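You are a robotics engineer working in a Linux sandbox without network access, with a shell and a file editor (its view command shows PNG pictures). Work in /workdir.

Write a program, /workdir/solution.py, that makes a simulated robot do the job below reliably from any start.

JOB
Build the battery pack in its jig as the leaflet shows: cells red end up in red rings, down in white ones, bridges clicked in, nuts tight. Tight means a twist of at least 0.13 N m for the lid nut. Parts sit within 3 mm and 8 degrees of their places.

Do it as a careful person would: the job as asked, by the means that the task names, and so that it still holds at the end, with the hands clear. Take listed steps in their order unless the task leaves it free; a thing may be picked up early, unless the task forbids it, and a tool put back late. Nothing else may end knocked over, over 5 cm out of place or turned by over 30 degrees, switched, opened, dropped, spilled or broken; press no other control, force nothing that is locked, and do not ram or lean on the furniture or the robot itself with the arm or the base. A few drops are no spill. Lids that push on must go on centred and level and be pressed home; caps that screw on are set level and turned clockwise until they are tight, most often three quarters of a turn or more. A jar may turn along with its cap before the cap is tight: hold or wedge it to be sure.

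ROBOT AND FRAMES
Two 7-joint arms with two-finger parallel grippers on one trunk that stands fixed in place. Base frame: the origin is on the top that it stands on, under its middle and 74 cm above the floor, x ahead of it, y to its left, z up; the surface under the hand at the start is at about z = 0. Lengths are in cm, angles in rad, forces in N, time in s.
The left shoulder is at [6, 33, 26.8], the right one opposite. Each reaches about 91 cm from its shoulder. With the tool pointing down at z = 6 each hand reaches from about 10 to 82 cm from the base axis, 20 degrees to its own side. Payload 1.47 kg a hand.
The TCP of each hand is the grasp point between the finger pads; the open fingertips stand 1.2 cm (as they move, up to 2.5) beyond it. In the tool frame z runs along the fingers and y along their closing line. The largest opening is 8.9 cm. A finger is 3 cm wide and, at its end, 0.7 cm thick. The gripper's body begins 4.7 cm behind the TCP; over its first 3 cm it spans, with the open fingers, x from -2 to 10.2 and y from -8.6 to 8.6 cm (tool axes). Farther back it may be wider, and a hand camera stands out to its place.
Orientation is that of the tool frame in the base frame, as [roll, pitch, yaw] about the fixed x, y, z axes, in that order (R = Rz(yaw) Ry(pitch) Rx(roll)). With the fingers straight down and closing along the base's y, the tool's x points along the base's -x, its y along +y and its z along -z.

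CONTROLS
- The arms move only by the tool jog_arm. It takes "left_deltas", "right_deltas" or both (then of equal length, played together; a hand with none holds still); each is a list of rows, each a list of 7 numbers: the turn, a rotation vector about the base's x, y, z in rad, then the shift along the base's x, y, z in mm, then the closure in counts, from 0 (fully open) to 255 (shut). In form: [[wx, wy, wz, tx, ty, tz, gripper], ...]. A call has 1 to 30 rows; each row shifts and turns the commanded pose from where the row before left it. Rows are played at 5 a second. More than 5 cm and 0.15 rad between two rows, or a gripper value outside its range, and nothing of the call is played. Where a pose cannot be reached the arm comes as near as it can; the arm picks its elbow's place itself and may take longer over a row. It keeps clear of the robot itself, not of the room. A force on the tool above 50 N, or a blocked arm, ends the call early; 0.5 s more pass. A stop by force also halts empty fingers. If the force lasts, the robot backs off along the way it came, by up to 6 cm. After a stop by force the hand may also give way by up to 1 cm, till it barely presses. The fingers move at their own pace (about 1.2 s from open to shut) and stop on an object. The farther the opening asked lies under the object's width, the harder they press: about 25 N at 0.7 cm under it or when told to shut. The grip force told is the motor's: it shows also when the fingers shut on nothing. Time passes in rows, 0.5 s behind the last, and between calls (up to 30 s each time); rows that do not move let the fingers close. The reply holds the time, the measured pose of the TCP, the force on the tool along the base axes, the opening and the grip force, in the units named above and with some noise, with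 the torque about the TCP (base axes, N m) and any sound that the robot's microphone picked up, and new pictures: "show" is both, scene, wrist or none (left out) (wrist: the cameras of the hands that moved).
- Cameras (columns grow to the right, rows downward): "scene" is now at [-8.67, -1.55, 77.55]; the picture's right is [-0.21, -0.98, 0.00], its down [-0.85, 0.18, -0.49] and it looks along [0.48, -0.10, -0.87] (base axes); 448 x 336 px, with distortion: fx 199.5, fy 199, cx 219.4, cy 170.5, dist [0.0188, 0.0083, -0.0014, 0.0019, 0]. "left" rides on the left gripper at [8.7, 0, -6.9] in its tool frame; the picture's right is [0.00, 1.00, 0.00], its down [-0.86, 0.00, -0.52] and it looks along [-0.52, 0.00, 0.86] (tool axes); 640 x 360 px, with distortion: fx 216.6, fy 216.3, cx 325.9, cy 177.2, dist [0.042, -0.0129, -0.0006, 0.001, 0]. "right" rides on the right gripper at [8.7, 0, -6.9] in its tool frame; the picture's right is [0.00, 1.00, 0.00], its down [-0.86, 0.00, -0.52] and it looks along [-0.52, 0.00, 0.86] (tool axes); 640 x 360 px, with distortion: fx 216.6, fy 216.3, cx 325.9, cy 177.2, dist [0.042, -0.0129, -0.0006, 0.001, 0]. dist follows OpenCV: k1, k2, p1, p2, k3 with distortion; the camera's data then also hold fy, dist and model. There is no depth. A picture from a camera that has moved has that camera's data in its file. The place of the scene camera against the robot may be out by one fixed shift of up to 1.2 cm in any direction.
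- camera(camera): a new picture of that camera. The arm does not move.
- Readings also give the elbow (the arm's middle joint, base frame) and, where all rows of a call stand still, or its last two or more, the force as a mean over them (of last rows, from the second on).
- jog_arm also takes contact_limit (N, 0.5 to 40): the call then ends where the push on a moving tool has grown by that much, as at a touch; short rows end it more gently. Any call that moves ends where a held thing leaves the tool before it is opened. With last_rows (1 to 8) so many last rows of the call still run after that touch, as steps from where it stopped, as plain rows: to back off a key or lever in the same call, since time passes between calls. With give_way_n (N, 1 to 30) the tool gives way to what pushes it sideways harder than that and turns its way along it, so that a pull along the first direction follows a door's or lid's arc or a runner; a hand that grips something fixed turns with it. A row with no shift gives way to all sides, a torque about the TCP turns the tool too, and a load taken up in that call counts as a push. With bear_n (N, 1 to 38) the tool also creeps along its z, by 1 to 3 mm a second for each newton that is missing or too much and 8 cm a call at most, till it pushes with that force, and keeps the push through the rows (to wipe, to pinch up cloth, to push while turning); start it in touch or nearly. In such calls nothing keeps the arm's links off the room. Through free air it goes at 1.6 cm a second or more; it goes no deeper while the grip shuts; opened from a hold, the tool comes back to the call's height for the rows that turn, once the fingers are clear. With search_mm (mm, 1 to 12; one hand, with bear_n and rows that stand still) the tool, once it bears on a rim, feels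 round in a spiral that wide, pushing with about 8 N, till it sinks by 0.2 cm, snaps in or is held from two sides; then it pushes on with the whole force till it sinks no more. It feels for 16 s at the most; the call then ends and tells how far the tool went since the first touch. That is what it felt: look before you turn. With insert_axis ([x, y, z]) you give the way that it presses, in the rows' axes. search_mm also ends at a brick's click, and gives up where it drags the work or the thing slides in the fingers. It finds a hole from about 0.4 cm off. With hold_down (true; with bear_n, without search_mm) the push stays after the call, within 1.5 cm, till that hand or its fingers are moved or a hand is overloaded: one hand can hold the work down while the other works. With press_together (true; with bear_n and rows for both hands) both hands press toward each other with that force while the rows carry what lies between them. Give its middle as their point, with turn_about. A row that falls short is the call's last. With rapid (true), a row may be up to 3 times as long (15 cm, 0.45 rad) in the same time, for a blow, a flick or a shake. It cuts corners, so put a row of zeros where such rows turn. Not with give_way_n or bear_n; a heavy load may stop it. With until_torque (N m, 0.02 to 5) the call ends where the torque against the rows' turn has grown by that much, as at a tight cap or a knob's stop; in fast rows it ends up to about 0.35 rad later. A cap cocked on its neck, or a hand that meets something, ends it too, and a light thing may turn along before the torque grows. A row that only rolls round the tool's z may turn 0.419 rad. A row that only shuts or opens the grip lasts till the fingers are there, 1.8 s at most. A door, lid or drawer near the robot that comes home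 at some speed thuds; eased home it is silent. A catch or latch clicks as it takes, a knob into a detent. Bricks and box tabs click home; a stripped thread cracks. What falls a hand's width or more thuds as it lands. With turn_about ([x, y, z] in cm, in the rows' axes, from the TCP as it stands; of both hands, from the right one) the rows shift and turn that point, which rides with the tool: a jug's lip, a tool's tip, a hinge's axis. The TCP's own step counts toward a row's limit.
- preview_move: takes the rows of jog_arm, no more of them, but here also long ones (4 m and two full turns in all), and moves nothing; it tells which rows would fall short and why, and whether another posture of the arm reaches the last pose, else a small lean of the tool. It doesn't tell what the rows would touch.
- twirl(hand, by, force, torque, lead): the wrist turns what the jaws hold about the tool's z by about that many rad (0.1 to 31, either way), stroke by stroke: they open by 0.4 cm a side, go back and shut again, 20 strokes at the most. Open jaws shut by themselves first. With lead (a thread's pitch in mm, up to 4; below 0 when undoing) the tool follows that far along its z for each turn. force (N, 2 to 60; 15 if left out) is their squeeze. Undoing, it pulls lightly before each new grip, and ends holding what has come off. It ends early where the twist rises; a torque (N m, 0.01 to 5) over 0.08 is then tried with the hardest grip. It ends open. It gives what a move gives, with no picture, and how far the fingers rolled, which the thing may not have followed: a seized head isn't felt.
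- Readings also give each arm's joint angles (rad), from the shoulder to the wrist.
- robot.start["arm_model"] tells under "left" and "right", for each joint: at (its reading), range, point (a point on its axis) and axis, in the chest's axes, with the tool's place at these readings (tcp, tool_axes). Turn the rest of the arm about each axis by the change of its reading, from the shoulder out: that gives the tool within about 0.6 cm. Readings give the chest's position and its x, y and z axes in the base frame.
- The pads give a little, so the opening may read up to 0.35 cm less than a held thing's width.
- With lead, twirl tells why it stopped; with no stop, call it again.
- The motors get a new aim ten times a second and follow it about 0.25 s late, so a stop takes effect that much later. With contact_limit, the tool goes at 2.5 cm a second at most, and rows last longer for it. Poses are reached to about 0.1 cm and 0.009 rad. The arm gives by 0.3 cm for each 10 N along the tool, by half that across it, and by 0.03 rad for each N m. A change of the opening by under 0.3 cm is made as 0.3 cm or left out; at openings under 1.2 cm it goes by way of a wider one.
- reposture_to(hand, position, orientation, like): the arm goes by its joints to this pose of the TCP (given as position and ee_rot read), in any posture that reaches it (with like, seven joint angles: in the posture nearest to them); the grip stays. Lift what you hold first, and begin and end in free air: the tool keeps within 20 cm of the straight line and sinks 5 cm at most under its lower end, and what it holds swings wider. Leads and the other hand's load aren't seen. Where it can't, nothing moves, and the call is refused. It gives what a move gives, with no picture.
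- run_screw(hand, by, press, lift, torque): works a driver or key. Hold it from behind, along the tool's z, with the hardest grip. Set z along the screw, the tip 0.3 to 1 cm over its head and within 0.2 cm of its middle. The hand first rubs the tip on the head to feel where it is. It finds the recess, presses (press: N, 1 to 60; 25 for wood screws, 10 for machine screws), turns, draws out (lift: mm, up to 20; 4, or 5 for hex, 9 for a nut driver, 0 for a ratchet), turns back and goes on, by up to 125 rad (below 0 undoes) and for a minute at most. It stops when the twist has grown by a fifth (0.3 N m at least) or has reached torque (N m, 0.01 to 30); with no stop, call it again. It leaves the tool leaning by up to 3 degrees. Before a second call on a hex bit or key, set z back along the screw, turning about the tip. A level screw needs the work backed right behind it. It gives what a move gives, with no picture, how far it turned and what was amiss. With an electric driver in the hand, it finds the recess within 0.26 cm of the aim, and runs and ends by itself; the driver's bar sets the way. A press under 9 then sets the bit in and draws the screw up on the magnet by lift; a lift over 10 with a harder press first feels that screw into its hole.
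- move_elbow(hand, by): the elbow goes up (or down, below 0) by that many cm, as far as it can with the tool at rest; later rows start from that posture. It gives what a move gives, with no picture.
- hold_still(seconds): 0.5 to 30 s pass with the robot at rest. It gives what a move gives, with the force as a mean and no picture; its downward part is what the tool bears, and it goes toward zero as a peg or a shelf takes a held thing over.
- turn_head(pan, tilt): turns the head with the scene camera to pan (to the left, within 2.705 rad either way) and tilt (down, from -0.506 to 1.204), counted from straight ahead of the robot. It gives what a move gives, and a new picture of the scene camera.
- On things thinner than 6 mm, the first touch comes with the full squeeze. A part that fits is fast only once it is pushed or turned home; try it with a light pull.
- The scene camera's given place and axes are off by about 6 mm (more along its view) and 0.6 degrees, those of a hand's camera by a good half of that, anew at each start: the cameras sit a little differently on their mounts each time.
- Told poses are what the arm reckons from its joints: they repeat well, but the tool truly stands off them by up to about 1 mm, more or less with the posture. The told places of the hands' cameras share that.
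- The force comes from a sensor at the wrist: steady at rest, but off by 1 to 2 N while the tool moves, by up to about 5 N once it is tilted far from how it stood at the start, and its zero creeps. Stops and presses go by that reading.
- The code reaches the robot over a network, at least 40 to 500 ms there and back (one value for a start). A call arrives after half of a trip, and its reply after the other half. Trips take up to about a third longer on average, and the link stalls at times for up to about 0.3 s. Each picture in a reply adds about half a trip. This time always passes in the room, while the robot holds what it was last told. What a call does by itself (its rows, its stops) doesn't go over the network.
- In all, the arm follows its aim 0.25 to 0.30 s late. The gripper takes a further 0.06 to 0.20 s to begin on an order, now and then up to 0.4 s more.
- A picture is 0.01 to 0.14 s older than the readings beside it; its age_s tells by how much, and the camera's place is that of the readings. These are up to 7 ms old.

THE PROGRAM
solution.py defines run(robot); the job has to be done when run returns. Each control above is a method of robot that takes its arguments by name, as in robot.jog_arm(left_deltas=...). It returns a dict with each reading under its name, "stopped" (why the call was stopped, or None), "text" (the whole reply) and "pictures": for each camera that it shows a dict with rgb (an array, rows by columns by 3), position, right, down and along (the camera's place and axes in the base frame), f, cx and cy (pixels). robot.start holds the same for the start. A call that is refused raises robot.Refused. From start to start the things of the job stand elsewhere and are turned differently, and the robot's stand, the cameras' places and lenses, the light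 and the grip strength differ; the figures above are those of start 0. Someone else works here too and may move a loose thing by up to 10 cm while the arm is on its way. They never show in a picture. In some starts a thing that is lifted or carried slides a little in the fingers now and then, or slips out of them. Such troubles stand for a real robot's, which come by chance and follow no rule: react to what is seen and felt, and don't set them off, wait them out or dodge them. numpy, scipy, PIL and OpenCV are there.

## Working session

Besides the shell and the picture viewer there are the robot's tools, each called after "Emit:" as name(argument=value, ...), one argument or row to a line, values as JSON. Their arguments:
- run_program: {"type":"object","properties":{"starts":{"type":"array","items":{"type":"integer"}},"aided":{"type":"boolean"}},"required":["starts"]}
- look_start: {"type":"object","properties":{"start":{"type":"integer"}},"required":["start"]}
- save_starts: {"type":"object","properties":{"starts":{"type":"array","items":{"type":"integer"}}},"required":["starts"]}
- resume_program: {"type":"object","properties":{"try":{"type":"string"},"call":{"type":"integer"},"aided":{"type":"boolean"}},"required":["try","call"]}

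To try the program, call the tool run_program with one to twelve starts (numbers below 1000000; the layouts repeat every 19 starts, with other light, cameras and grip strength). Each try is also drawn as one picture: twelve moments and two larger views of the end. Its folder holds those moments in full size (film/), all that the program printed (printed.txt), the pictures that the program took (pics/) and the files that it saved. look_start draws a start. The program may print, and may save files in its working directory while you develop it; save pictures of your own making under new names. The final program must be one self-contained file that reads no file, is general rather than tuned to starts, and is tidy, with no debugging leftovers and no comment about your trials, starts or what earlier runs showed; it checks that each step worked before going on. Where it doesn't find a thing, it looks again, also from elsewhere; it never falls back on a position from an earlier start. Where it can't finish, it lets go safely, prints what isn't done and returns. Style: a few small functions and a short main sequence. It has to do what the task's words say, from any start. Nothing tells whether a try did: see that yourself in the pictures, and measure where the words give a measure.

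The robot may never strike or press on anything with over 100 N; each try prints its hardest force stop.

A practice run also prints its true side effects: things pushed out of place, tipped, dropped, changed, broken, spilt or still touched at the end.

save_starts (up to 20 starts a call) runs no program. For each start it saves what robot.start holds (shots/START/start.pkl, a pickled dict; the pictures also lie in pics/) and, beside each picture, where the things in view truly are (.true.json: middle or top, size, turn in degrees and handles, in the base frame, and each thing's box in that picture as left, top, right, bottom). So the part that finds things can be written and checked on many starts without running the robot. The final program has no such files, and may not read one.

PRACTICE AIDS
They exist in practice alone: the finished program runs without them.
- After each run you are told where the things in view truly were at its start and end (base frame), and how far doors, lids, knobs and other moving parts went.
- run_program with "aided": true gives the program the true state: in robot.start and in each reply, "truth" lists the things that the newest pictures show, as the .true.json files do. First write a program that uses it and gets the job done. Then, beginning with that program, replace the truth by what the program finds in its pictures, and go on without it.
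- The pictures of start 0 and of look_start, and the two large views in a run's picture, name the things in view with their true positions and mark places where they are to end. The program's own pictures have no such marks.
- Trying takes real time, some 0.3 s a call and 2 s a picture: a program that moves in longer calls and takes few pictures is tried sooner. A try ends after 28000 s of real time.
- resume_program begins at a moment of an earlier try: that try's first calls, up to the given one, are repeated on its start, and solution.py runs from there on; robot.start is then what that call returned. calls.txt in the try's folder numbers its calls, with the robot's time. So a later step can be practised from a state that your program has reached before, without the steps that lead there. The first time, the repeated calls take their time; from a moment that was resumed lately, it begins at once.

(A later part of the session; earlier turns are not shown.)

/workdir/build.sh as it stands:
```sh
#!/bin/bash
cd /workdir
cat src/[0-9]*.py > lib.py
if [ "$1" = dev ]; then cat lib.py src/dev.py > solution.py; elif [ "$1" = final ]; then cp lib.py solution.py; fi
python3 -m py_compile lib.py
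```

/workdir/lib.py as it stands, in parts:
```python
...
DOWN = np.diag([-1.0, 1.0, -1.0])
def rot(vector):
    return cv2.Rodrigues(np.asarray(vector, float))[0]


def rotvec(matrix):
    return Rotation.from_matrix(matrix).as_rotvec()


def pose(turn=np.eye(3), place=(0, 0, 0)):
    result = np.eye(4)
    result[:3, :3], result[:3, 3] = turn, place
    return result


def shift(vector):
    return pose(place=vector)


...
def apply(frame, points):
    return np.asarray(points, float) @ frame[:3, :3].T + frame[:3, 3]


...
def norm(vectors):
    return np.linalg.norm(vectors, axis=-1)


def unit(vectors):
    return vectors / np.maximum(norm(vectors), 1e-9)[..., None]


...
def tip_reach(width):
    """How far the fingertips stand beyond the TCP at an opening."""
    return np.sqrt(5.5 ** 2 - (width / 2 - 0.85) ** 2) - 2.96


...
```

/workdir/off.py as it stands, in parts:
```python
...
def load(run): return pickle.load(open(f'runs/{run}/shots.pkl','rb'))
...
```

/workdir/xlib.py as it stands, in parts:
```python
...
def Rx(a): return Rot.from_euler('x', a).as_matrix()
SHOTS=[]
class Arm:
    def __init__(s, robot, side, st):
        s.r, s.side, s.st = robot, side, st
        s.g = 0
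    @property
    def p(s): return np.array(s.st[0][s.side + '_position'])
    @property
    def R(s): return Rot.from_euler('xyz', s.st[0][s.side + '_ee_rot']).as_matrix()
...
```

View /workdir/v/a.png

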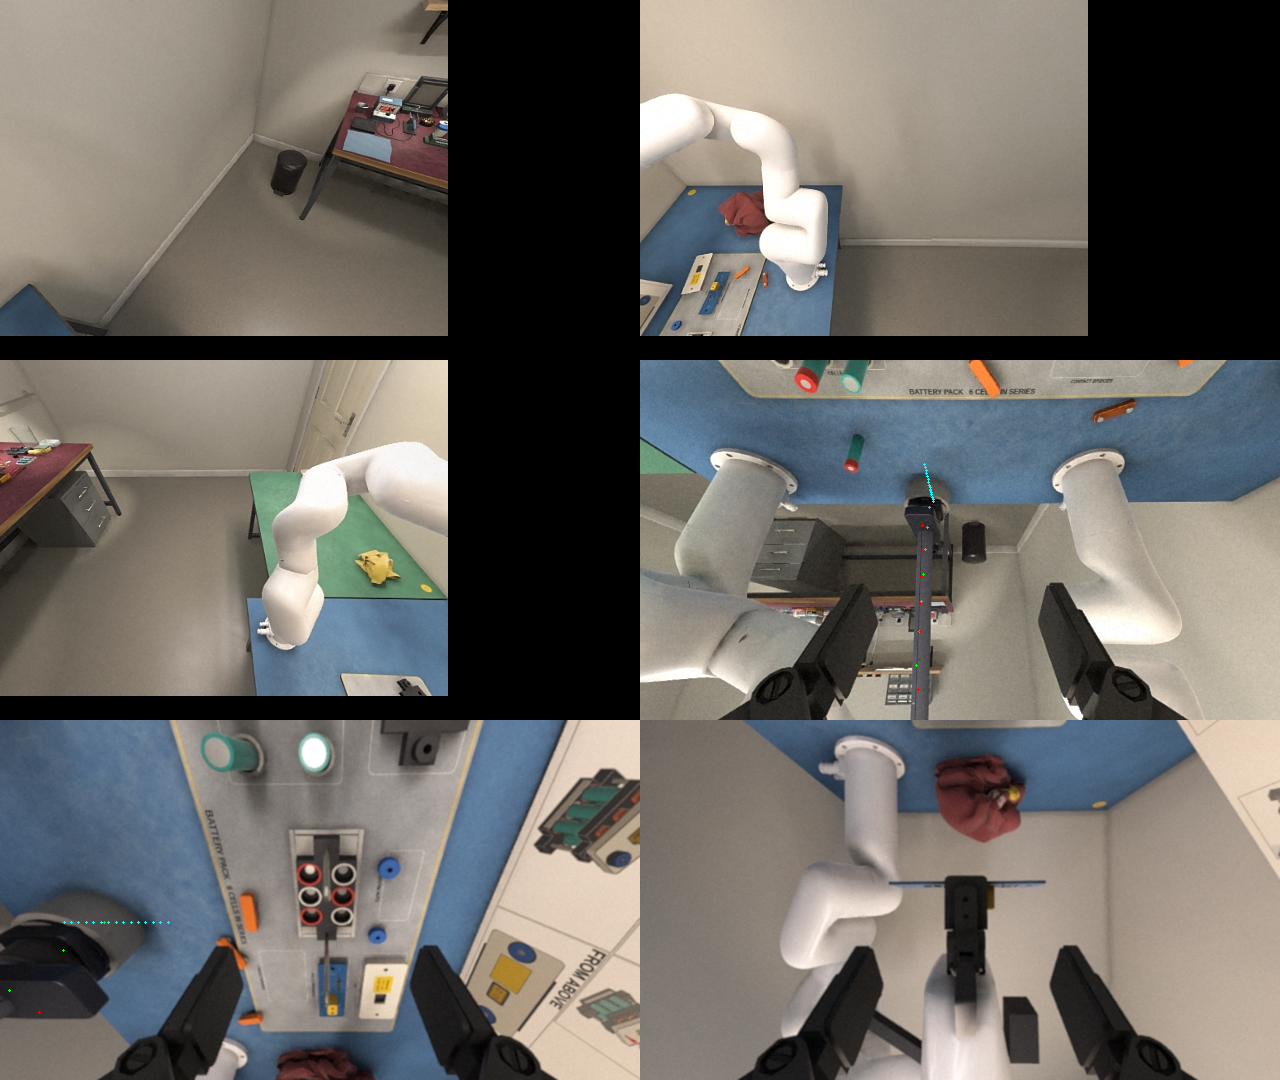

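```bash
cd /workdir && cat > src/40_arms.py <<'EOF'


# ---------------------------------------------------------------- the arms

OPEN = 8.89
CRUISE = 13.5                    # what passes above this height clears all that stands on the table
MAST = np.array([[0, 0, 2, 5.5], [4, 0, 8, 4.5], *np.linspace([0, 0, 12, 2.5], [-16, 0, 75, 2.5], 12)])


class Trouble(Exception):
    """A step did not work."""


def gaps(balls, others):
    """The narrowest gap between two sets of balls, each ball as x, y, z and radius."""
    apart = norm(balls[..., :, None, :3] - others[..., None, :, :3])
    return (apart - balls[..., :, None, 3] - others[..., None, :, 3]).min((-1, -2))


class Chain:
    """An arm's kinematics, for many postures at once."""

    def __init__(self, model, chest):
        self.at, (self.lows, self.highs) = np.array(model["at"]), np.array(model["range"]).T
        self.points = points = apply(chest, model["point"])
        self.axes = axes = unit(np.array(model["axis"]) @ chest[:3, :3].T)
        self.tool = chest @ pose(rot(rotvec(np.array(model["tool_axes"]).T)), model["tcp"])
        back = axes[4] * np.sign(axes[4] @ (points[3] - points[4]))
        hand = [((0, 0, -14), 5.5), ((0, -3, -7), 4), ((0, 3, -7), 4), ((8.8, 0, -7.5), 2.8), ((0, 0, 0), 2.5)]
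        balls = [*((0, points[0] * [1, 1, share], 5.5) for share in (0.1, 0.35, 0.6)),
                 *((0, points[0] + side * axes[1], 5.3) for side in (-5.5, 0, 5.5)),
                 *((2, points[1] + share * (points[2] - points[1]), 6) for share in (0.4, 0.7, 1)),
                 *((3, points[3] + side * axes[3], 5.5) for side in (-4, 4)),
                 *((4, points[4] + length * back, 5.5) for length in (32, 24, 16, 8)),
                 (4, points[4], 6), (6, apply(self.tool, -22 * Z), 5),
                 *((6, apply(self.tool, centre), radius) for centre, radius in hand)]
        self.carriers, self.centres, self.radii = (np.array(column) for column in zip(*balls))

    def links(self, joints):
        """How each link has moved from the model's posture."""
        turns = ((joints - self.at)[..., None] * self.axes).reshape(-1, 3)
        links = np.tile(np.eye(4), (len(joints), 7, 1, 1))
        links[..., :3, :3] = Rotation.from_rotvec(turns).as_matrix().reshape(-1, 7, 3, 3)
        links[..., :3, 3] = self.points - (links[..., :3, :3] @ self.points[..., None])[..., 0]
        for index in range(1, 7):
            links[:, index] = links[:, index - 1] @ links[:, index]
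        return links

    def tools(self, joints):
        return self.links(joints)[:, 6] @ self.tool

    def balls(self, joints):
        """Balls that fill the arm, from its foot to its fingers."""
        links = self.links(joints)[:, self.carriers]
        centres = (links[..., :3, :3] @ self.centres[..., None])[..., 0] + links[..., :3, 3]
        return np.dstack([centres, np.tile(self.radii, (len(joints), 1))])

    def solve(self, goals, joints, rounds, easing=0.0):
        """Postures near the given ones that reach the goals, and which of them do."""
        for index in range(rounds):
            links = self.links(joints)
            tools, axes = links[:, 6] @ self.tool, (links[..., :3, :3] @ self.axes[..., None])[..., 0]
            points = (links[..., :3, :3] @ self.points[..., None])[..., 0] + links[..., :3, 3]
            miss = np.c_[(goals - tools)[:, :3, 3] / 50, rotvec(goals[:, :3, :3] @ tools[:, :3, :3].swapaxes(1, 2))]
            slopes = np.dstack([np.cross(axes, tools[:, None, :3, 3] - points) / 50, axes])
            ease = -easing * (index < rounds - 3) * joints * [0, 0, 1, 0, 0.4, 0, 0]
            wanted = miss[..., None] - slopes.swapaxes(1, 2) @ ease[..., None]
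            step = ease + (slopes @ np.linalg.solve(slopes.swapaxes(1, 2) @ slopes + 1e-4 * np.eye(6), wanted))[..., 0]
            joints = joints + step / np.maximum(abs(step).max(1, keepdims=True) / 0.4, 1)
        return joints, norm(miss) < 0.01

    def postures(self, goals):
        """Postures with the elbow up that reach the goals, and which of them do."""
        wrists = goals[:, :3, 3] - 25 * goals[:, :3, 2] - self.points[0]
        joints = np.tile([0, -0.1, 0, 2.2, 0, 1.0, 0], (len(goals), 1))
        joints[:, 0] = np.arctan2(wrists[:, 1], wrists[:, 0]) * self.axes[0, 2]
        left = self.tools(joints)[:, :3, :3].swapaxes(1, 2) @ goals[:, :3, :3]
        turn = np.arctan2(left[:, 1, 0] - left[:, 0, 1], left[:, 0, 0] + left[:, 1, 1])
        joints[:, 6] = turn * np.sign(self.axes[6] @ self.tool[:3, 2])
        joints, reached = self.solve(goals, joints, 16, easing=0.7)
        joints[:, 6] = (joints[:, 6] + np.pi) % (2 * np.pi) - np.pi
        return joints, reached

    def strain(self, joints, others):
        """How awkward each posture is: inf where a joint is at its end or the arm would meet something."""
        balls = self.balls(joints)
        play = np.minimum(joints - self.lows, self.highs - joints)
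        outward = (abs(balls[:, 6:15, 1]) + balls[:, 6:15, 3]).max(1) - abs(self.points[0, 1])
        room = np.minimum.reduce([gaps(balls[:, 15:], balls[:, :8]), gaps(balls[:, 6:], others),
                                  (balls[:, 6:18, 2] - balls[:, 6:18, 3]).min(1) - 8, 22 - outward])
        strain = 3 * np.exp(-play / 0.12).sum(1) + 3 * np.exp(-np.maximum(room, 0) / 1.5)
        strain += 0.3 * joints[:, 2] ** 2 + 0.2 * joints[:, 4] ** 2 + 2 * np.maximum(0, -0.6 - joints[:, 1]) ** 2
        strain += 3 * np.maximum(0, 0.7 - joints[:, 3])
        return np.where((play.min(1) > 0.07) & (room > 0), strain, np.inf)


class Arm:
    """One arm with its hand and camera. Both arms share the dict of the latest readings."""

    def __init__(self, robot, side, readings):
        self.robot, self.side, self.readings = robot, side, readings
        chest = pose(np.array(readings["chest axes"]).T, readings["chest position"])
        self.chain = Chain(readings["arm_model"][side], chest)
        self.mount = np.eye(4)
        self.closure = 0
        self.other = None
        self.load = []

    def read(self, name):
        return np.array(self.readings[f"{self.side}_{name}"])

    @property
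    def tool(self):
        return pose(Rotation.from_euler("xyz", self.read("ee_rot")).as_matrix(), self.read("position"))

    @property
    def joints(self):
        return self.read("joint angles")[None]

    @property
    def width(self):
        return float(self.read("gripper_width"))

    def call(self, control, **arguments):
        reply = getattr(self.robot, control)(**arguments)
        self.readings.update(reply)
        return reply

    def play(self, steps, **options):
        """Plays steps of turn and shift. Tells why they were stopped, if they were."""
        rows = [[*map(float, step * np.repeat([1, 10], 3)), self.closure] for step in steps]
        for first in range(0, len(rows), 30):
            stopped = self.call("jog_arm", **{f"{self.side}_deltas": rows[first:first + 30]}, **options)["stopped"]
            if stopped:
                return stopped
        return None

    def glide(self, *frames, pace=3.5, **options):
        """Moves the tool through poses in straight lines, by at most pace cm a row."""
        steps = []
        for last, frame in zip((self.tool, *frames), frames):
            step = np.r_[rotvec(frame[:3, :3] @ last[:3, :3].T), (frame - last)[:3, 3]]
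            count = int(max(norm(step[:3]) / 0.14, norm(step[3:]) / pace)) + 1
            steps += [step / count] * count
        return self.play(steps + [np.zeros(6)], **options)

    def set_width(self, width):
        self.closure = int(np.clip(round(253.3 * (1 - width / OPEN)), 0, 255)) if width else 255
        self.play([np.zeros(6)] * 2)

    def reposture(self, frame, joints):
        turn = Rotation.from_matrix(frame[:3, :3]).as_euler("xyz")
        self.call("reposture_to", hand=self.side, position=frame[:3, 3].tolist(), orientation=turn.tolist(),
                  like=joints.tolist())
EOF
./build.sh && cat > t7.py <<'EOF'
from off import *
import time
st=pickle.load(open('shots/0/start.pkl','rb'))
class R: pass
A={s:Arm(R,s,st) for s in ('left','right')}
for s,a in A.items():
    print(a.chain.tools(a.joints)[0]-a.tool)
    g=np.array([pose(rot(Z*y)@DOWN@rot(Y*t),p) for p in ([30,-5,3],[20,-33,3],[20,-42,3],[8.8,-13.7,3],[1.3,-20.4,3]) for y,t in ((0,0),(-1.57,0),(-1.57,.5),(-1.57,-.5),(3,.5),(3,-.5))])
    t=time.time(); q,ok=a.chain.postures(g); c=a.chain.strain(q,MAST); print(time.time()-t)
    print(np.c_[g[:,:3,3],q,ok,c].round(2))
EOF
python3 t7.py
```

```text
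[[-0.     0.001 -0.001 -0.019]
 [ 0.001  0.    -0.     0.007]
 [ 0.001 -0.     0.     0.056]
 [ 0.     0.     0.     0.   ]]
0.024881362915039062
[[ 30.    -5.     3.     1.01   0.29   0.     2.32  -0.     0.53  -2.13   1.     0.3 ]
 [ 30.    -5.     3.     1.01   0.29  -0.     2.32  -0.     0.53   2.58   1.     0.35]
 [ 30.    -5.     3.     1.15   0.57  -0.04   1.86  -0.21   1.18   2.8    1.     1.29]
 [ 30.    -5.     3.     0.96   0.25   0.08   2.45   1.56   0.23   1.1    1.     1.41]
 [ 30.    -5.     3.     1.19   0.26  -0.12   2.44  -1.22   0.39   2.07   1.     1.22]
 [ 30.    -5.     3.     0.8    0.52   0.07   1.95   0.33   1.09   0.51   1.     0.93]
 [ 20.   -33.     3.     1.36   0.95   0.     1.19   0.     1.    -1.78   1.     0.29]
 [ 20.   -33.     3.     1.36   0.95   0.     1.19   0.     1.     2.93   1.     1.38]
 [ 20.   -33.     3.     1.41   1.21  -0.04   0.7   -0.04   1.71   2.96   0.     2.31]
 [ 20.   -33.     3.     1.21   0.74   0.16   1.81   0.14   0.12   2.74   1.     1.15]
 [ 20.   -33.     3.     1.62   0.89  -0.19   1.39  -0.48   0.82   1.69   1.     0.97]
 [ 20.   -33.     3.     1.17   1.38   0.16   0.45   0.28   1.57   1.05   1.     1.75]
 [ 20.   -42.     3.     1.39   1.2   -0.     0.74   0.     1.2   -1.76   0.     0.32]
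 [ 20.   -42.     3.     1.39   1.2   -0.     0.74   0.     1.2    2.96   0.     1.65]
 [ 20.   -42.     3.     1.43   1.21  -0.03   0.68  -0.03   1.69   2.98   0.     2.13]
 [ 20.   -42.     3.     1.32   0.99   0.08   1.31   0.11   0.35   2.82   1.     1.35]
 [ 20.   -42.     3.     1.63   1.25  -0.32   0.76  -0.2    1.06   1.51   0.      inf]
 [ 20.   -42.     3.     1.17   1.24   0.21   0.71   0.2    1.42   1.08   0.     0.93]
 [  8.8  -13.7    3.     1.51   0.34   0.     2.25  -0.     0.55  -1.63   1.     0.31]
 [  8.8  -13.7    3.     1.51   0.34   0.     2.25  -0.     0.55   3.08   1.      inf]
 [  8.8  -13.7    3.     1.53   0.66  -0.     1.69  -0.02   1.29   3.1    1.      inf]
 [  8.8  -13.7    3.     1.4    0.31   0.07   2.63  -0.1   -0.3    3.14   1.      inf]
 [  8.8  -13.7    3.     1.81   0.37  -0.14   2.24  -0.77   0.67   2.18   1.      inf]
 [  8.8  -13.7    3.     1.23   0.46   0.11   2.07   0.54   0.89   0.78   1.     0.97]
 [  1.3  -20.4    3.     1.66   0.51   0.     1.97  -0.     0.66  -1.48   1.     0.55]
 [  1.3  -20.4    3.     1.66   0.51   0.     1.97  -0.     0.66  -3.05   1.      inf]
 [  1.3  -20.4    3.     1.64   0.89   0.01   1.28   0.03   1.47  -3.08   1.      inf]
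 [  1.3  -20.4    3.     1.82   0.44  -0.14   2.39   0.04  -0.18  -3.04   1.      inf]
 [  1.3  -20.4    3.     1.96   0.57  -0.15   1.91  -0.58   0.82   2.12   1.      inf]
 [  1.3  -20.4    3.     1.37   0.6    0.14   1.86   0.54   0.88   0.96   1.     0.98]]
[[-0.     0.002 -0.001 -0.01 ]
 [ 0.002  0.    -0.    -0.032]
 [ 0.001 -0.    -0.     0.026]
 [ 0.     0.     0.     0.   ]]
0.024240732192993164
[[ 30.    -5.     3.     0.86   0.09   0.     2.62   0.     0.43  -2.28   1.     0.33]
 [ 30.    -5.     3.     0.86   0.09   0.     2.62   0.     0.43  -0.71   1.     0.32]
 [ 30.    -5.     3.     0.83   0.06   0.01   2.69   1.58   0.32  -2.24   1.     1.47]
 [ 30.    -5.     3.     1.04   0.34  -0.04   2.23  -0.29   1.02  -0.36   1.     0.93]
 [ 30.    -5.     3.     1.01   0.08  -0.03   2.66  -1.24   0.47   2.27   1.     1.27]
 [ 30.    -5.     3.     0.62   0.29   0.06   2.31   0.43   0.94   0.49   1.     0.95]
 [ 20.   -33.     3.    -0.    -1.23  -0.     3.43   0.     0.94   3.14   1.      inf]
 [ 20.   -33.     3.    -0.    -1.23  -0.     3.43   0.     0.94  -1.57   1.      inf]
 [ 20.   -33.     3.    -0.46  -0.57  -0.14   3.22   0.47   0.82  -2.53   1.      inf]
 [ 20.   -33.     3.     0.46  -0.57   0.14   3.22  -0.47   0.82  -0.62   1.      inf]
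 [ 20.   -33.     3.    -0.86  -0.91  -0.44   3.42  -2.87  -0.33   1.86   1.      inf]
 [ 20.   -33.     3.    -0.05  -0.24  -0.01   2.96   0.05   0.91   0.05   1.     1.51]
 [ 20.   -42.     3.    -0.57  -0.78  -0.     3.31   0.     0.61   2.57   1.      inf]
 [ 20.   -42.     3.    -0.57  -0.79  -0.     3.31   0.     0.61  -2.14   1.      inf]
 [ 20.   -42.     3.    -0.86  -0.25  -0.05   2.98   0.39   0.85  -2.8    1.     2.  ]
 [ 20.   -42.     3.    -0.14  -0.88   0.25   3.4   -0.5    0.68  -1.14   1.      inf]
 [ 20.   -42.     3.     0.04  -0.94  -0.54   3.36   1.96  -0.33  -2.33   1.      inf]
 [ 20.   -42.     3.    -0.44  -0.16   0.01   2.89  -0.17   0.9   -0.14   1.     1.25]
 [  8.8  -13.7    3.     1.43  -0.54  -0.     3.21   0.     0.47  -1.71   1.      inf]
 [  8.8  -13.7    3.     1.43  -0.54  -0.     3.21   0.     0.47  -0.14   1.      inf]
 [  8.8  -13.7    3.     1.55  -0.78  -0.2    3.6    0.24  -0.18  -0.45   1.      inf]
 [  8.8  -13.7    3.     1.47  -0.06   0.     2.78  -0.06   0.92  -0.05   1.      inf]
 [  8.8  -13.7    3.     1.71  -0.31   0.11   3.05  -0.68   0.72   2.55   1.     2.29]
 [  8.8  -13.7    3.     1.14  -0.31  -0.11   3.05   0.68   0.72   0.59   1.     2.24]
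 [  1.3  -20.4    3.     1.93  -1.41  -0.     3.46   0.     1.09  -1.21   1.      inf]
 [  1.3  -20.4    3.     1.93  -1.41  -0.     3.46   0.     1.09   0.36   1.      inf]
 [  1.3  -20.4    3.     2.87  -1.56  -0.72   3.6   -1.23   1.19   1.58   0.      inf]
 [  1.3  -20.4    3.     1.8   -0.27  -0.02   2.99   0.12   0.91   0.11   1.     1.89]
 [  1.3  -20.4    3.     2.28  -0.39   0.07   3.1   -0.35   0.87   2.78   1.      inf]
 [  1.3  -20.4    3.     1.08  -1.34  -0.15   3.49   0.34   1.21   1.05   1.      inf]]
```

```bash
cd /workdir
cat > xp.py <<'EOF'
# helpers for aided mechanics experiments
from lib import *
import time, pickle
np.set_printoptions(precision=2,suppress=True,linewidth=200)
def extra(a): return [l for l in a.readings['text'].split('\n') if l and not l.startswith(('left_','right_','chest','head','clock'))]
def say(a,tag): print(f"{tag}: t={a.readings['clock']:.0f} p={a.read('position')} F={a.read('ft_force')} M={a.read('moment')} w={a.width} stop={a.readings['stopped']}",extra(a),flush=True)
def setup(robot):
    rd=dict(robot.start)
    if 'arm_model' not in rd: rd['arm_model']=pickle.load(open('/workdir/shots/14/start.pkl','rb'))['arm_model']
    L,R=Arm(robot,'left',rd),Arm(robot,'right',rd); return L,R
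def up(f,z):
    g=f.copy(); g[2,3]=max(g[2,3],z); return g
def travel(a,goal,z=22):
    s,e=up(a.tool,z),up(goal,z)
    q0=a.chain.solve(s[None],a.joints,10,.5)[0][0]; q1,ok=a.chain.postures(e[None]); q1=q1[0]
    assert ok[0] and abs(q1[6])<3.0,(q1,ok)
    n=int(abs(q1-q0).max()/.25)+2
    path=[up(f,z) for f in a.chain.tools(np.linspace(q0,q1,n))[1:-1]]
    for f in path: f[0,3]=min(f[0,3],max(s[0,3],e[0,3]))
    st=a.glide(s,*path,e)
    if st or abs(a.joints[0]-q1).max()>.2: print('  travel',st,a.joints[0],q1)
    if goal[2,3]<z: a.glide(goal)
def tool(p,yaw): return pose(rot(Z*yaw)@DOWN,p)
def settle(a,goal,n=3):
    for _ in range(n):
        if norm((a.tool-goal)[:2,3])<.05 and norm(rotvec(a.tool[:3,:3]@goal[:3,:3].T))<.006: break
        a.glide(goal)
def truth(a,cam='scene'):
    o=a.call('camera',camera=cam); return o.get('truth')
def things(t,name):
    t=t['things'] if isinstance(t,dict) else t
    return [x for x in t if x['name'].startswith(name)]
def show(a,*names,cam=None):
    t=truth(a,cam or a.side)
    for n in names:
        for x in things(t,n): print('    ',x['name'],x.get('centre',x),x['yaw'],x['tilt'],x['foot_top_z'])
def pick(a,p,yaw,w,opening):
    "p = fingertip centre"
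    g=tool(np.array(p)+Z*tip_reach(w),yaw); a.set_width(opening); travel(a,shift(Z*3)@g); settle(a,shift(Z*3)@g)
    a.glide(g,pace=.5,contact_limit=4); a.set_width(0); say(a,'grip'); h=a.tool; a.glide(shift(Z*3)@h,pace=1); return h
def lower(a,dz,lim=3,pace=.2):
    return a.glide(shift(-Z*dz)@a.tool,pace=pace,contact_limit=lim)
EOF
cat > solution.py <<'EOF'
import sys; sys.path.insert(0,'/workdir')
from xp import *
def run(robot):
    L,R=setup(robot); t0=time.time()
    travel(L,tool([22,62,32],0.6))
    P=np.array([33.5,-4.5,0])
    cells=[((27.3,8),(-1.75,0)),((32.8,8),(1.75,-2.6)),((27.3,12.5),(-1.75,-2.6)),((32.8,12.5),(1.75,0)),((32.8,17),(1.75,2.6)),((23.4,14.7),(-1.75,2.6))]
    for k,(c,p) in enumerate(cells):
        h=pick(R,[*c,7.3-1.6],-np.pi/2,1.8,3.4)
        off=h[:3,3]-[*c,0.8]
        g=tool(P+[*p,2.9]+off,-np.pi/2); travel(R,g); settle(R,g); say(R,f'cell {k} over {g[:3,3]}')
        if k==0:
            for d in ([.1,0],[.2,0],[.3,0],[0,.1],[0,.2],[0,.3],[-.2,0],[0,-.2]):
                gg=shift([*d,0])@g; R.glide(gg); settle(R,gg); e=R.tool[:3,3]-g[:3,3]; lower(R,2.3); say(R,f'  off {d} {e} bottom {R.tool[2,3]-off[2]:.2f}'); R.glide(shift(Z*(g[2,3]-R.tool[2,3]))@R.tool)
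            R.glide(g); settle(R,g); show(R,'lower')
        if k==1:
            gg=shift([.2,.2,0])@g; R.glide(gg); lower(R,2.3); say(R,'  touch'); R.play([np.zeros(6)]*2,bear_n=8,search_mm=5); say(R,'  search')
        else: lower(R,2.3)
        say(R,f'  in, bottom {R.tool[2,3]-off[2]:.2f}')
        R.set_width(2.4); say(R,'  open'); R.glide(shift(Z*6)@R.tool,pace=1.5); print('real',time.time()-t0)
    R.set_width(OPEN); travel(R,tool([36,-4.5,22],0)); show(R,'pack cell','lower')
EOF
```

```text
(no output)
```

Emit:
run_program(
  starts=[14],
  aided=true,
)

```text
start 14: the program ran to its end; ended at 272 s after 144 calls; force stops 0; side effects: none; picture: runs/008_start14/film.png
truly, at the start (base frame, cm): pack cell middle [23.4, 14.7, 4.1], turned -96.0 degrees; pack cell middle [27.3, 12.5, 4.1], turned -90.0 degrees; pack cell middle [27.3, 8.0, 4.1], turned -90.0 degrees; pack cell middle [32.8, 17.0, 4.1], turned -90.0 degrees; pack cell middle [32.8, 12.5, 4.1], turned -90.0 degrees; pack cell middle [32.8, 8.0, 4.1], turned -90.0 degrees; upper cell holder middle [39.6, 17.8, 2.1], turned 88.0 degrees; protection board middle [34.3, -21.5, 2.9], turned -90.0 degrees; pack lid middle [35.7, -32.6, 1.5], turned 180.0 degrees; contact bridge middle [26.8, -4.3, 1.5], turned -155.0 degrees; contact bridge middle [27.3, -19.7, 1.5], turned -90.0 degrees; contact bridge middle [28.4, -24.6, 1.5], turned -9.0 degrees; lid nut middle [44.6, -1.5, 1.5], turned -8.0 degrees; lid nut middle [41.7, -7.1, 1.5], turned -90.0 degrees; lower cell holder middle [33.5, -4.5, 6.1], turned -90.0 degrees; battery assembly jig middle [33.5, -4.5, 1.1], turned -90.0 degrees
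truly, at the end (base frame, cm): pack cell middle [31.8, -1.9, 4.5], turned -91.0 degrees; pack cell middle [31.8, -7.1, 4.5], turned -90.0 degrees; pack cell middle [31.7, -4.5, 4.5], turned -90.0 degrees; pack cell middle [35.3, -1.9, 4.5], turned -90.0 degrees; pack cell middle [35.3, -4.6, 4.5], turned -90.0 degrees; pack cell middle [34.0, 4.3, 4.1], turned -90.0 degrees; upper cell holder middle [39.6, 17.8, 2.1], turned 88.0 degrees; protection board middle [34.3, -21.5, 2.9], turned -90.0 degrees; pack lid middle [35.7, -32.6, 1.5], turned 179.0 degrees; contact bridge middle [26.8, -4.3, 1.5], turned -155.0 degrees; contact bridge middle [27.3, -19.7, 1.5], turned -90.0 degrees; contact bridge middle [28.4, -24.6, 1.5], turned -9.0 degrees; lid nut middle [44.6, -1.5, 1.5], turned -8.0 degrees; lid nut middle [41.7, -7.1, 1.5], turned -90.0 degrees; lower cell holder middle [33.5, -4.5, 6.1], turned -90.0 degrees; battery assembly jig middle [33.5, -4.5, 1.1], turned -90.0 degrees
  0.    2.21 -0.    1.06 -0.76]
cell 4 over [35.29 -1.91 10.34]: t=233 p=[35.25 -1.89 10.32] F=[ 0.1  0.  -0.3] M=[0.   0.02 0.  ] w=1.8 stop=None ["right joints allow a turn about the tool's z of: [3.665, -2.269]"]
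  in, bottom 1.20: t=236 p=[35.26 -1.92  8.64] F=[0.  0.  0.8] M=[-0.05  0.03  0.01] w=1.8 stop=stopped in row 11 (right hand): the force on the tool changed by as much as was asked; the commanded pose now lies on the row's line, as far along as the tool got ["right joints allow a turn about the tool's z of: [3.84, -2.269]", "stopped in row 11 (right hand): the force on the tool changed by as much as was asked; the commanded pose now lies on the row's line, as far along as the tool got"]
  open: t=237 p=[35.26 -1.91  8.63] F=[0. 0. 0.] M=[ 0.   -0.01  0.  ] w=2.4 stop=None ["right joints allow a turn about the tool's z of: [3.84, -2.269]"]
real 399.18979692459106
  travel None [ 0.75  0.15  0.49  1.9  -0.07  1.11 -0.3 ] [ 1.22  0.13  0.    1.9   0.    1.1  -0.35]
grip: t=253 p=[23.39 14.65  8.24] F=[-0.1  0.3  0.3] M=[-0.04  0.01  0.01] w=1.85 stop=None ["right joints allow a turn about the tool's z of: [3.491, -3.316]"]
  travel None [ 0.55 -0.22  0.31  2.29  0.08  1.07 -0.76] [ 0.88 -0.21  0.    2.29 -0.    1.06 -0.69]
cell 5 over [31.74 -1.95 10.34]: t=260 p=[31.73 -1.97 10.29] F=[ 0.1 -0.1 -0.3] M=[ 0.02  0.02 -0.01] w=1.85 stop=None ["right joints allow a turn about the tool's z of: [3.665, -2.269]"]
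  in, bottom 2.37: t=262 p=[31.76 -1.94  9.81] F=[-0.2  0.2 -0.4] M=[-0.01 -0.03  0.01] w=1.85 stop=stopped in row 5 (right hand): the force on the tool changed by as much as was asked; the commanded pose now lies on the row's line, as far along as the tool got ["right joints allow a turn about the tool's z of: [3.665, -2.269]", "stopped in row 5 (right hand): the force on the tool changed by as much as was asked; the commanded pose now lies on the row's line, as far along as the tool got"]
  open: t=263 p=[31.76 -1.93  9.8 ] F=[-0.1  0.2  0. ] M=[-0.02 -0.01  0.  ] w=2.4 stop=None ["right joints allow a turn about the tool's z of: [3.665, -2.269]"]
real 433.3866431713104
     pack cell [31.8, -1.9, 4.5] -91.0 0 [1.2, 7.7]
     pack cell [31.8, -7.1, 4.5] -90.0 0 [1.2, 7.7]
     pack cell [31.7, -4.5, 4.5] -90.0 180 [1.2, 7.7]
     pack cell [35.3, -1.9, 4.5] -90.0 180 [1.2, 7.7]
     pack cell [35.3, -4.6, 4.5] -90.0 0 [1.2, 7.7]
     pack cell [34.0, 4.3, 4.1] -90.0 180 [0.8, 7.3]
     lower cell holder [33.5, -4.5, 6.1] -90.0 0 [0.8, 11.5]
```

```bash
cd /workdir && sed -e 's/\["right joints.*//' -e 's/stopped in row \([0-9]*\) (right hand): the force on the tool changed.*/TOUCH \1/' runs/008_start14/printed.txt | cut -c1-260; grep search runs/008_start14/printed.txt
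```

```text
grip: t=30 p=[27.31  8.03  8.32] F=[0.2 0.4 0.3] M=[-0.06 -0.02  0.01] w=1.8 stop=None 
cell 0 over [31.76 -4.47 10.42]: t=39 p=[31.69 -4.52 10.42] F=[ 0.2  0.2 -0.3] M=[-0.02  0.02  0.  ] w=1.8 stop=None 
  off [0.1, 0] [ 0.1  -0.11 -0.03] bottom 2.33: t=46 p=[31.86 -4.53  9.85] F=[ 0.   0.3 -0.2] M=[-0.03 -0.02 -0.01] w=1.8 stop=TOUCH 5
  off [0.2, 0] [ 0.18 -0.06  0.02] bottom 2.37: t=54 p=[31.87 -4.49  9.89] F=[-0.8  0.3  0.3] M=[-0.03  0.03  0.  ] w=1.8 stop=TOUCH 5
  off [0.3, 0] [ 0.26 -0.04 -0.01] bottom 2.49: t=61 p=[32.06 -4.48 10.01] F=[0.1 0.3 0.7] M=[-0.01 -0.03  0.  ] w=1.8 stop=TOUCH 4
  off [0, 0.1] [0.02 0.09 0.07] bottom 2.41: t=67 p=[31.79 -4.41  9.93] F=[ 0.   0.1 -0.3] M=[-0.01  0.    0.01] w=1.8 stop=TOUCH 5
  off [0, 0.2] [-0.04  0.22  0.03] bottom 2.48: t=73 p=[31.8  -4.23 10.  ] F=[-0.1  0.4  0.7] M=[-0.02 -0.06  0.  ] w=1.8 stop=TOUCH 4
  off [0, 0.3] [0.01 0.31 0.03] bottom 2.50: t=78 p=[31.8  -4.13 10.02] F=[0.  0.2 0.5] M=[0.02 0.01 0.  ] w=1.8 stop=TOUCH 4
  off [-0.2, 0] [-0.25  0.05 -0.01] bottom 2.47: t=86 p=[31.55 -4.4   9.99] F=[0.  0.1 0.7] M=[-0.03 -0.02  0.01] w=1.8 stop=TOUCH 5
  off [0, -0.2] [ 0.01 -0.2  -0.01] bottom 2.37: t=90 p=[31.78 -4.59  9.89] F=[-0.5  0.7  0.5] M=[ 0.05 -0.01  0.01] w=1.8 stop=TOUCH 6
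     lower cell holder [33.5, -4.5, 6.1] -90.0 0 [0.8, 11.5]
  in, bottom 1.19: t=99 p=[31.78 -4.47  8.71] F=[-0.1  0.2  1. ] M=[-0.03  0.    0.02] w=1.8 stop=TOUCH 11
  open: t=101 p=[31.77 -4.47  8.7 ] F=[-0.3  0.3  0.2] M=[-0.03 -0.04  0.01] w=2.4 stop=None 
real 162.01274251937866
grip: t=116 p=[32.7   8.04  8.29] F=[-0.1  0.1  0.2] M=[0.   0.01 0.01] w=1.8 stop=None 
  travel stopped in row 8 (right hand): the held thing left the tool; the commanded pose is now the measured one [ 0.73 -0.12  0.1   2.19  0.02  1.07 -0.74] [ 0.73 -0.25  0.    2.33 -0.    1.07 -0.84]
cell 1 over [35.15 -7.06 10.39]: t=124 p=[35.18 -7.02 10.38] F=[0.1 0.1 0.4] M=[0.   0.02 0.  ] w=0.0 stop=None 
  touch: t=129 p=[35.33 -6.85  8.1 ] F=[0.1 0.1 0.2] M=[-0.02  0.02  0.  ] w=0.0 stop=None 
  search: t=148 p=[34.75 -7.28  4.93] F=[1.8 0.4 9.3] M=[-0.27  0.03 -0.02] w=0.0 stop=None 
  in, bottom -2.56: t=148 p=[34.75 -7.28  4.93] F=[1.8 0.4 9.3] M=[-0.27  0.03 -0.02] w=0.0 stop=None 
  open: t=150 p=[34.76 -7.28  5.01] F=[1.1 0.3 2.4] M=[-0.02  0.01 -0.02] w=2.35 stop=None 
real 268.7676794528961
  travel None [ 0.82  0.12  0.33  1.93 -0.04  1.1  -0.4 ] [ 1.13  0.12  0.    1.93  0.    1.1  -0.44]
grip: t=166 p=[27.36 12.5   8.23] F=[0.2 0.2 0.4] M=[-0.02  0.    0.02] w=1.8 stop=None 
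cell 2 over [31.81 -7.1  10.33]: t=177 p=[31.78 -7.09 10.3 ] F=[ 0.1  0.2 -0.2] M=[-0.03  0.02  0.  ] w=1.8 stop=None 
  in, bottom 1.21: t=180 p=[31.77 -7.14  8.64] F=[-0.1 -0.1  0.7] M=[-0.05  0.02  0.  ] w=1.8 stop=TOUCH 11
  open: t=181 p=[31.77 -7.14  8.64] F=[0.  0.  0.3] M=[ 0.   -0.01  0.  ] w=2.4 stop=None 
real 318.23334860801697
  travel None [ 0.78  0.21  0.28  1.81 -0.06  1.13 -0.49] [ 1.04  0.2   0.    1.82  0.    1.12 -0.53]
grip: t=198 p=[32.79 12.55  8.23] F=[0.  0.1 0.6] M=[-0.03  0.    0.  ] w=1.8 stop=None 
cell 3 over [35.24 -4.45 10.33]: t=204 p=[35.21 -4.42 10.31] F=[ 0.   0.2 -0.2] M=[-0.03  0.01  0.01] w=1.8 stop=None 
  in, bottom 2.43: t=206 p=[35.27 -4.41  9.86] F=[ 0.   0.3 -0.2] M=[-0.04  0.    0.  ] w=1.8 stop=TOUCH 5
  open: t=207 p=[35.27 -4.4   9.84] F=[-0.1  0.1  0.2] M=[-0.01  0.    0.  ] w=2.4 stop=None 
real 355.2833893299103
  travel None [ 0.79  0.35  0.35  1.63 -0.13  1.18 -0.41] [ 1.08  0.33  0.    1.64  0.    1.17 -0.49]
grip: t=224 p=[32.84 16.99  8.24] F=[0.  0.1 0.2] M=[-0.01 -0.02  0.  ] w=1.8 stop=None 
  travel None [ 0.55 -0.13  0.26  2.21  0.04  1.06 -0.79] [ 0.81 -0.13  0.    2.21 -0.    1.06 -0.76]
cell 4 over [35.29 -1.91 10.34]: t=233 p=[35.25 -1.89 10.32] F=[ 0.1  0.  -0.3] M=[0.   0.02 0.  ] w=1.8 stop=None 
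  in, bottom 1.20: t=236 p=[35.26 -1.92  8.64] F=[0.  0.  0.8] M=[-0.05  0.03  0.01] w=1.8 stop=TOUCH 11
  open: t=237 p=[35.26 -1.91  8.63] F=[0. 0. 0.] M=[ 0.   -0.01  0.  ] w=2.4 stop=None 
real 399.18979692459106
  travel None [ 0.75  0.15  0.49  1.9  -0.07  1.11 -0.3 ] [ 1.22  0.13  0.    1.9   0.    1.1  -0.35]
grip: t=253 p=[23.39 14.65  8.24] F=[-0.1  0.3  0.3] M=[-0.04  0.01  0.01] w=1.85 stop=None 
  travel None [ 0.55 -0.22  0.31  2.29  0.08  1.07 -0.76] [ 0.88 -0.21  0.    2.29 -0.    1.06 -0.69]
cell 5 over [31.74 -1.95 10.34]: t=260 p=[31.73 -1.97 10.29] F=[ 0.1 -0.1 -0.3] M=[ 0.02  0.02 -0.01] w=1.85 stop=None 
  in, bottom 2.37: t=262 p=[31.76 -1.94  9.81] F=[-0.2  0.2 -0.4] M=[-0.01 -0.03  0.01] w=1.85 stop=TOUCH 5
  open: t=263 p=[31.76 -1.93  9.8 ] F=[-0.1  0.2  0. ] M=[-0.02 -0.01  0.  ] w=2.4 stop=None 
real 433.3866431713104
     pack cell [31.8, -1.9, 4.5] -91.0 0 [1.2, 7.7]
     pack cell [31.8, -7.1, 4.5] -90.0 0 [1.2, 7.7]
     pack cell [31.7, -4.5, 4.5] -90.0 180 [1.2, 7.7]
     pack cell [35.3, -1.9, 4.5] -90.0 180 [1.2, 7.7]
     pack cell [35.3, -4.6, 4.5] -90.0 0 [1.2, 7.7]
     pack cell [34.0, 4.3, 4.1] -90.0 180 [0.8, 7.3]
     lower cell holder [33.5, -4.5, 6.1] -90.0 0 [0.8, 11.5]
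  search: t=148 p=[34.75 -7.28  4.93] F=[1.8 0.4 9.3] M=[-0.27  0.03 -0.02] w=0.0 stop=None ["right joints allow a turn about the tool's z of: [3.84, -2.269]", 'the right tool went since the first touch: [-0.55, -0.38, 0.01]']
```

View /workdir/runs/008_start14/film.png

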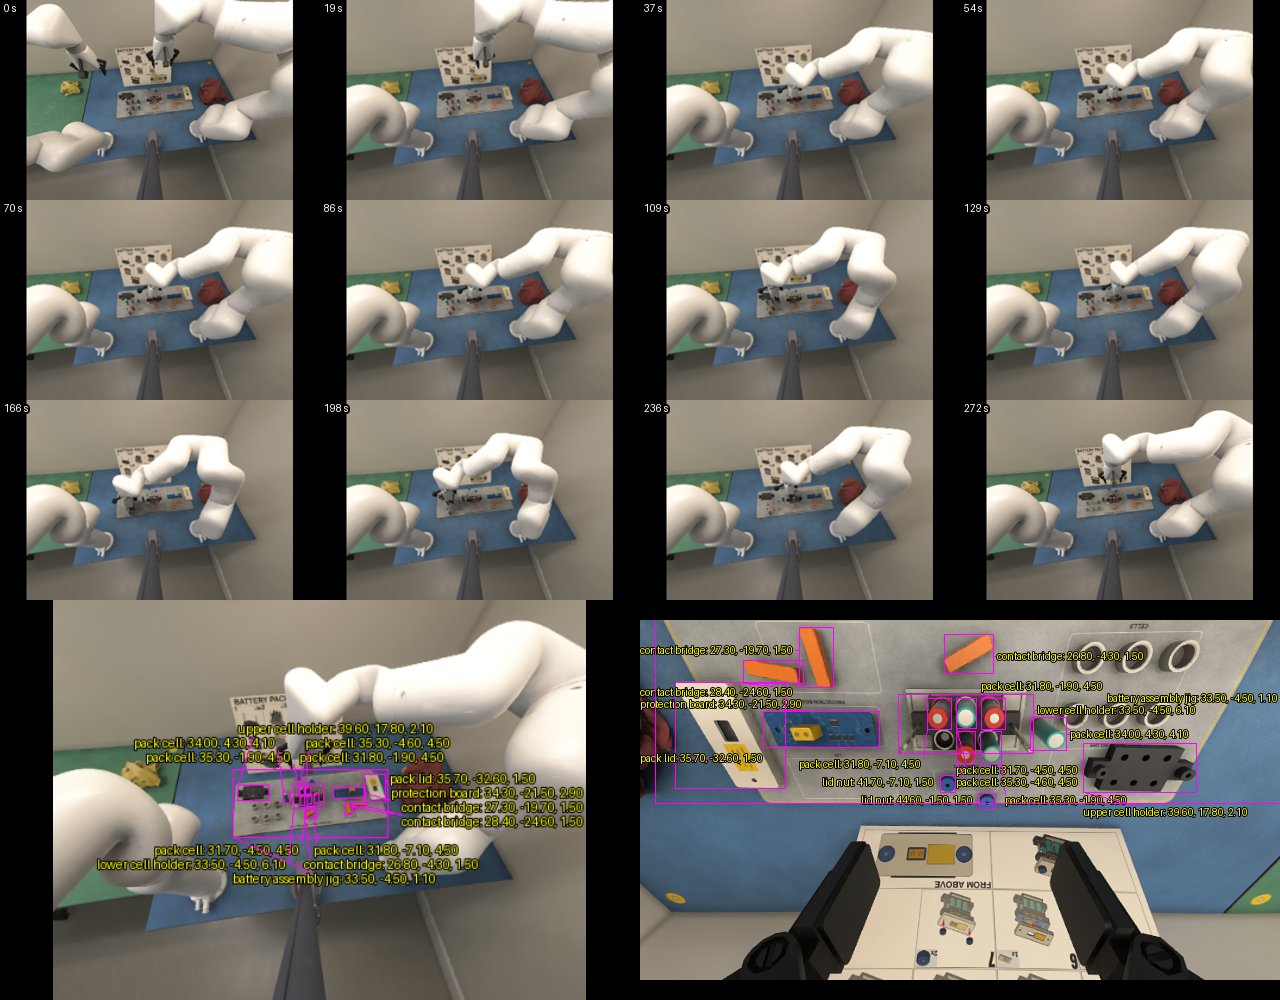

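```bash
cd /workdir
awk '{print $1,$2-p,$4; p=$2}' runs/008_start14/calls.txt | tr '\n' ';' | sed 's/jog_arm//g'
```

```text
1 6.9 ;2 6.8 ;3 3 ;4 2.2 ;5 4.9 ;6 1.7 ;7 2.2 ;8 1.8 ;9 1.8 ;10 2.7 ;11 1.8 ;12 1.1 ;13 1.3 ;14 1.1 ;15 1.2 ;16 1.3 ;17 1.1 ;18 1.2 ;19 1.7 ;20 1.2 ;21 1.2 ;22 1.4 ;23 1.2 ;24 1.2 ;25 1.8 ;26 1.2 ;27 1.1 ;28 1.3 ;29 1.2 ;30 1.2 ;31 1.6 ;32 1.2 ;33 1.2 ;34 1.2 ;35 1.7 ;36 1.2 ;37 1.2 ;38 1.2 ;39 1.2 ;40 1.5 ;41 1.2 ;42 1.2 ;43 1.2 ;44 1.5 ;45 1.2 ;46 1.3 ;47 1.1 ;48 1.2 ;49 1.2 ;50 1.7 ;51 1.2 ;52 1.2 ;53 1.9 ;54 1.2 ;55 1.2 ;56 1.2 ;57 1.2 ;58 1.2 ;59 0.2 camera;60 3.1 ;61 1.6 ;62 2.1 ;63 1.3 ;64 2.4 ;65 1.8 ;66 1.2 ;67 1.2 ;68 1.2 ;69 2.2 ;70 1.7 ;71 1.9 ;72 2.2 ;73 1.7 ;74 1.2 ;75 1.2 ;76 1.2 ;77 3.4 ;78 19.2 ;79 2.2 ;80 2 ;81 1.4 ;82 3.2 ;83 1.8 ;84 1.2 ;85 1.2 ;86 1.2 ;87 2.3 ;88 1.7 ;89 1.8 ;90 3.3 ;91 1.8 ;92 1.2 ;93 1.2 ;94 1.2 ;95 2.8 ;96 1.4 ;97 2.1 ;98 1.6 ;99 2.9 ;100 1.8 ;101 1.2 ;102 1.2 ;103 1.3 ;104 2.4 ;105 2.2 ;106 1.7 ;107 3 ;108 1.8 ;109 1.7 ;110 1.5 ;111 1.9 ;112 1.4 ;113 3.2 ;114 1.8 ;115 1.2 ;116 1.3 ;117 1.1 ;118 2.5 ;119 2 ;120 1.7 ;121 3.1 ;122 1.7 ;123 1.2 ;124 1.2 ;125 2.9 ;126 1.5 ;127 2 ;128 1.7 ;129 3 ;130 1.8 ;131 1.2 ;132 1.2 ;133 1.1 ;134 2.5 ;135 1.7 ;136 1.8 ;137 3.2 ;138 1.8 ;139 1.7 ;140 1.4 ;141 2 ;142 2.2 ;143 4.2 ;144 0.3 camera;
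```

```bash
cd /workdir && python3 - <<'EOF'
s=open('xp.py').read()
s=s.replace("if l and not l.startswith(('left_','right_','chest','head','clock'))]","if l and not l.startswith(('left_','right_','chest','head','clock','stopped','left joints','right joints'))]")
s=s.replace("stop={a.readings['stopped']}","stop={str(a.readings['stopped'])[:75]}")
s=s.replace("""def show(a,*names,cam=None):
    t=truth(a,cam or a.side)
""","""SHOTS=[]
def snap(a,tag=''):
    o=a.call('camera',camera=a.side)
    SHOTS.append(dict(tag=tag,cam=a.side,pic=o['pictures'][a.side],st={k:v for k,v in a.readings.items() if k not in('pictures','text')},truth=o.get('truth')))
    cv2.imwrite(f's{len(SHOTS)-1:02d}_{tag}.png',o['pictures'][a.side]['rgb'][:,:,::-1]); pickle.dump(SHOTS,open('shots.pkl','wb')); return o.get('truth')
def show(a,*names,tag=''):
    t=snap(a,tag)
""")
s=s.replace("a.set_width(opening); travel(a,shift(Z*3)@g); settle(a,shift(Z*3)@g)\n","a.closure=int(253.3*(1-opening/OPEN)); travel(a,shift(Z*3)@g); snap(a,'pre')\n")
s=s.replace("    st=a.glide(s,*path,e)\n","    st=a.glide(s,*path,e,goal,pace=4.5)\n").replace("    if goal[2,3]<z: a.glide(goal)\n","")
s=s.replace("if st or abs(a.joints[0]-q1).max()>.2: print('  travel',st,a.joints[0],q1)","if st: print('  travel',st,a.joints[0],q1)\n    if st and 'left the tool' in st: raise Trouble(st)")
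open('xp.py','w').write(s)
EOF
cat > solution.py <<'EOF'
import sys; sys.path.insert(0,'/workdir')
from xp import *
P=np.array([33.5,-4.5,0]); Q=-np.pi/2
def probe(a,g,off,dz,offs):
    for d in offs:
        gg=shift([*d,0])@g; a.glide(gg); e=a.tool[:3,3]-g[:3,3]; lower(a,dz); say(a,f'  off {d} {e} bottom {a.tool[2,3]-off[2]:.2f}'); a.glide(shift(Z*(g[2,3]-a.tool[2,3]))@a.tool)
    a.glide(g)
def run(robot):
    L,R=setup(robot); t0=time.time()
    c=(34,4.3); h=pick(R,[*c,7.3-1.6],Q,1.8,3.4); off=h[:3,3]-[*c,0.8]
    g=tool(P+[1.75,-2.6,2.9]+off,Q); travel(R,shift(Z*5.5)@g); snap(R,'cell'); R.glide(g); snap(R,'cell'); lower(R,2.3,8); say(R,f'cell in, bottom {R.tool[2,3]-off[2]:.2f}')
    R.set_width(2.4); R.glide(shift(Z*6)@R.tool,pace=1.5)
    # upper holder
    c=(39.6,17.8); h=pick(R,[*c,1.0],np.radians(88-180),6.07,7.4); off=h[:3,3]-[*c,0.8]; off[:2]=off[0]*0,off[1]
    g=tool(P+[0,0,11.9]+off,Q); travel(R,shift([0,-9,2])@g); snap(R,'upper'); R.glide(g); show(R,'upper',tag='upper')
    probe(R,g,off,1.3,([.12,0],[.22,0],[0,-.15],[0,.3]))
    lower(R,7,4,.4); say(R,f'upper bottom {R.tool[2,3]-off[2]:.2f}')
    R.play([np.zeros(6)]*2,bear_n=10,search_mm=3); say(R,f'upper search {R.tool[2,3]-off[2]:.2f}')
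    R.set_width(7.2); R.glide(shift(Z*8)@R.tool,pace=2); show(R,'upper','pack cell','lower',tag='stack'); print('real',time.time()-t0)
    for k,(c,yaw,dy) in enumerate((((26.8,-4.3),-65,0),((27.3,-19.7),0,2.6),((28.4,-24.6),-99,-2.6))):
        h=pick(R,[*c,1.5],np.radians(yaw),1.4,3.0); off=h[:3,3]-[*c,0.8]; off[:2]=0
        g=tool(P+[0,dy,8.7]+off,0); travel(R,shift(Z*3)@g); snap(R,'bridge'); R.glide(g); show(R,'contact',tag='bridge')
        if k==0: probe(R,g,off,1.2,([.12,0],[.25,0],[0,.2]))
        lower(R,1.5,3); say(R,f'bridge touch {R.tool[2,3]-off[2]:.2f}')
        for f in ((10,20,30) if k==0 else (20,)):
            R.play([np.zeros(6)]*5,bear_n=f); say(R,f'bridge bear {f} {R.tool[2,3]-off[2]:.2f}')
        if k==1: lower(R,-.3,12,.1); say(R,'pull')
        R.set_width(1.9); R.glide(shift(Z*6)@R.tool,pace=1.5); show(R,'contact',tag='stack'); print('real',time.time()-t0)
EOF
```

```text
(no output)
```

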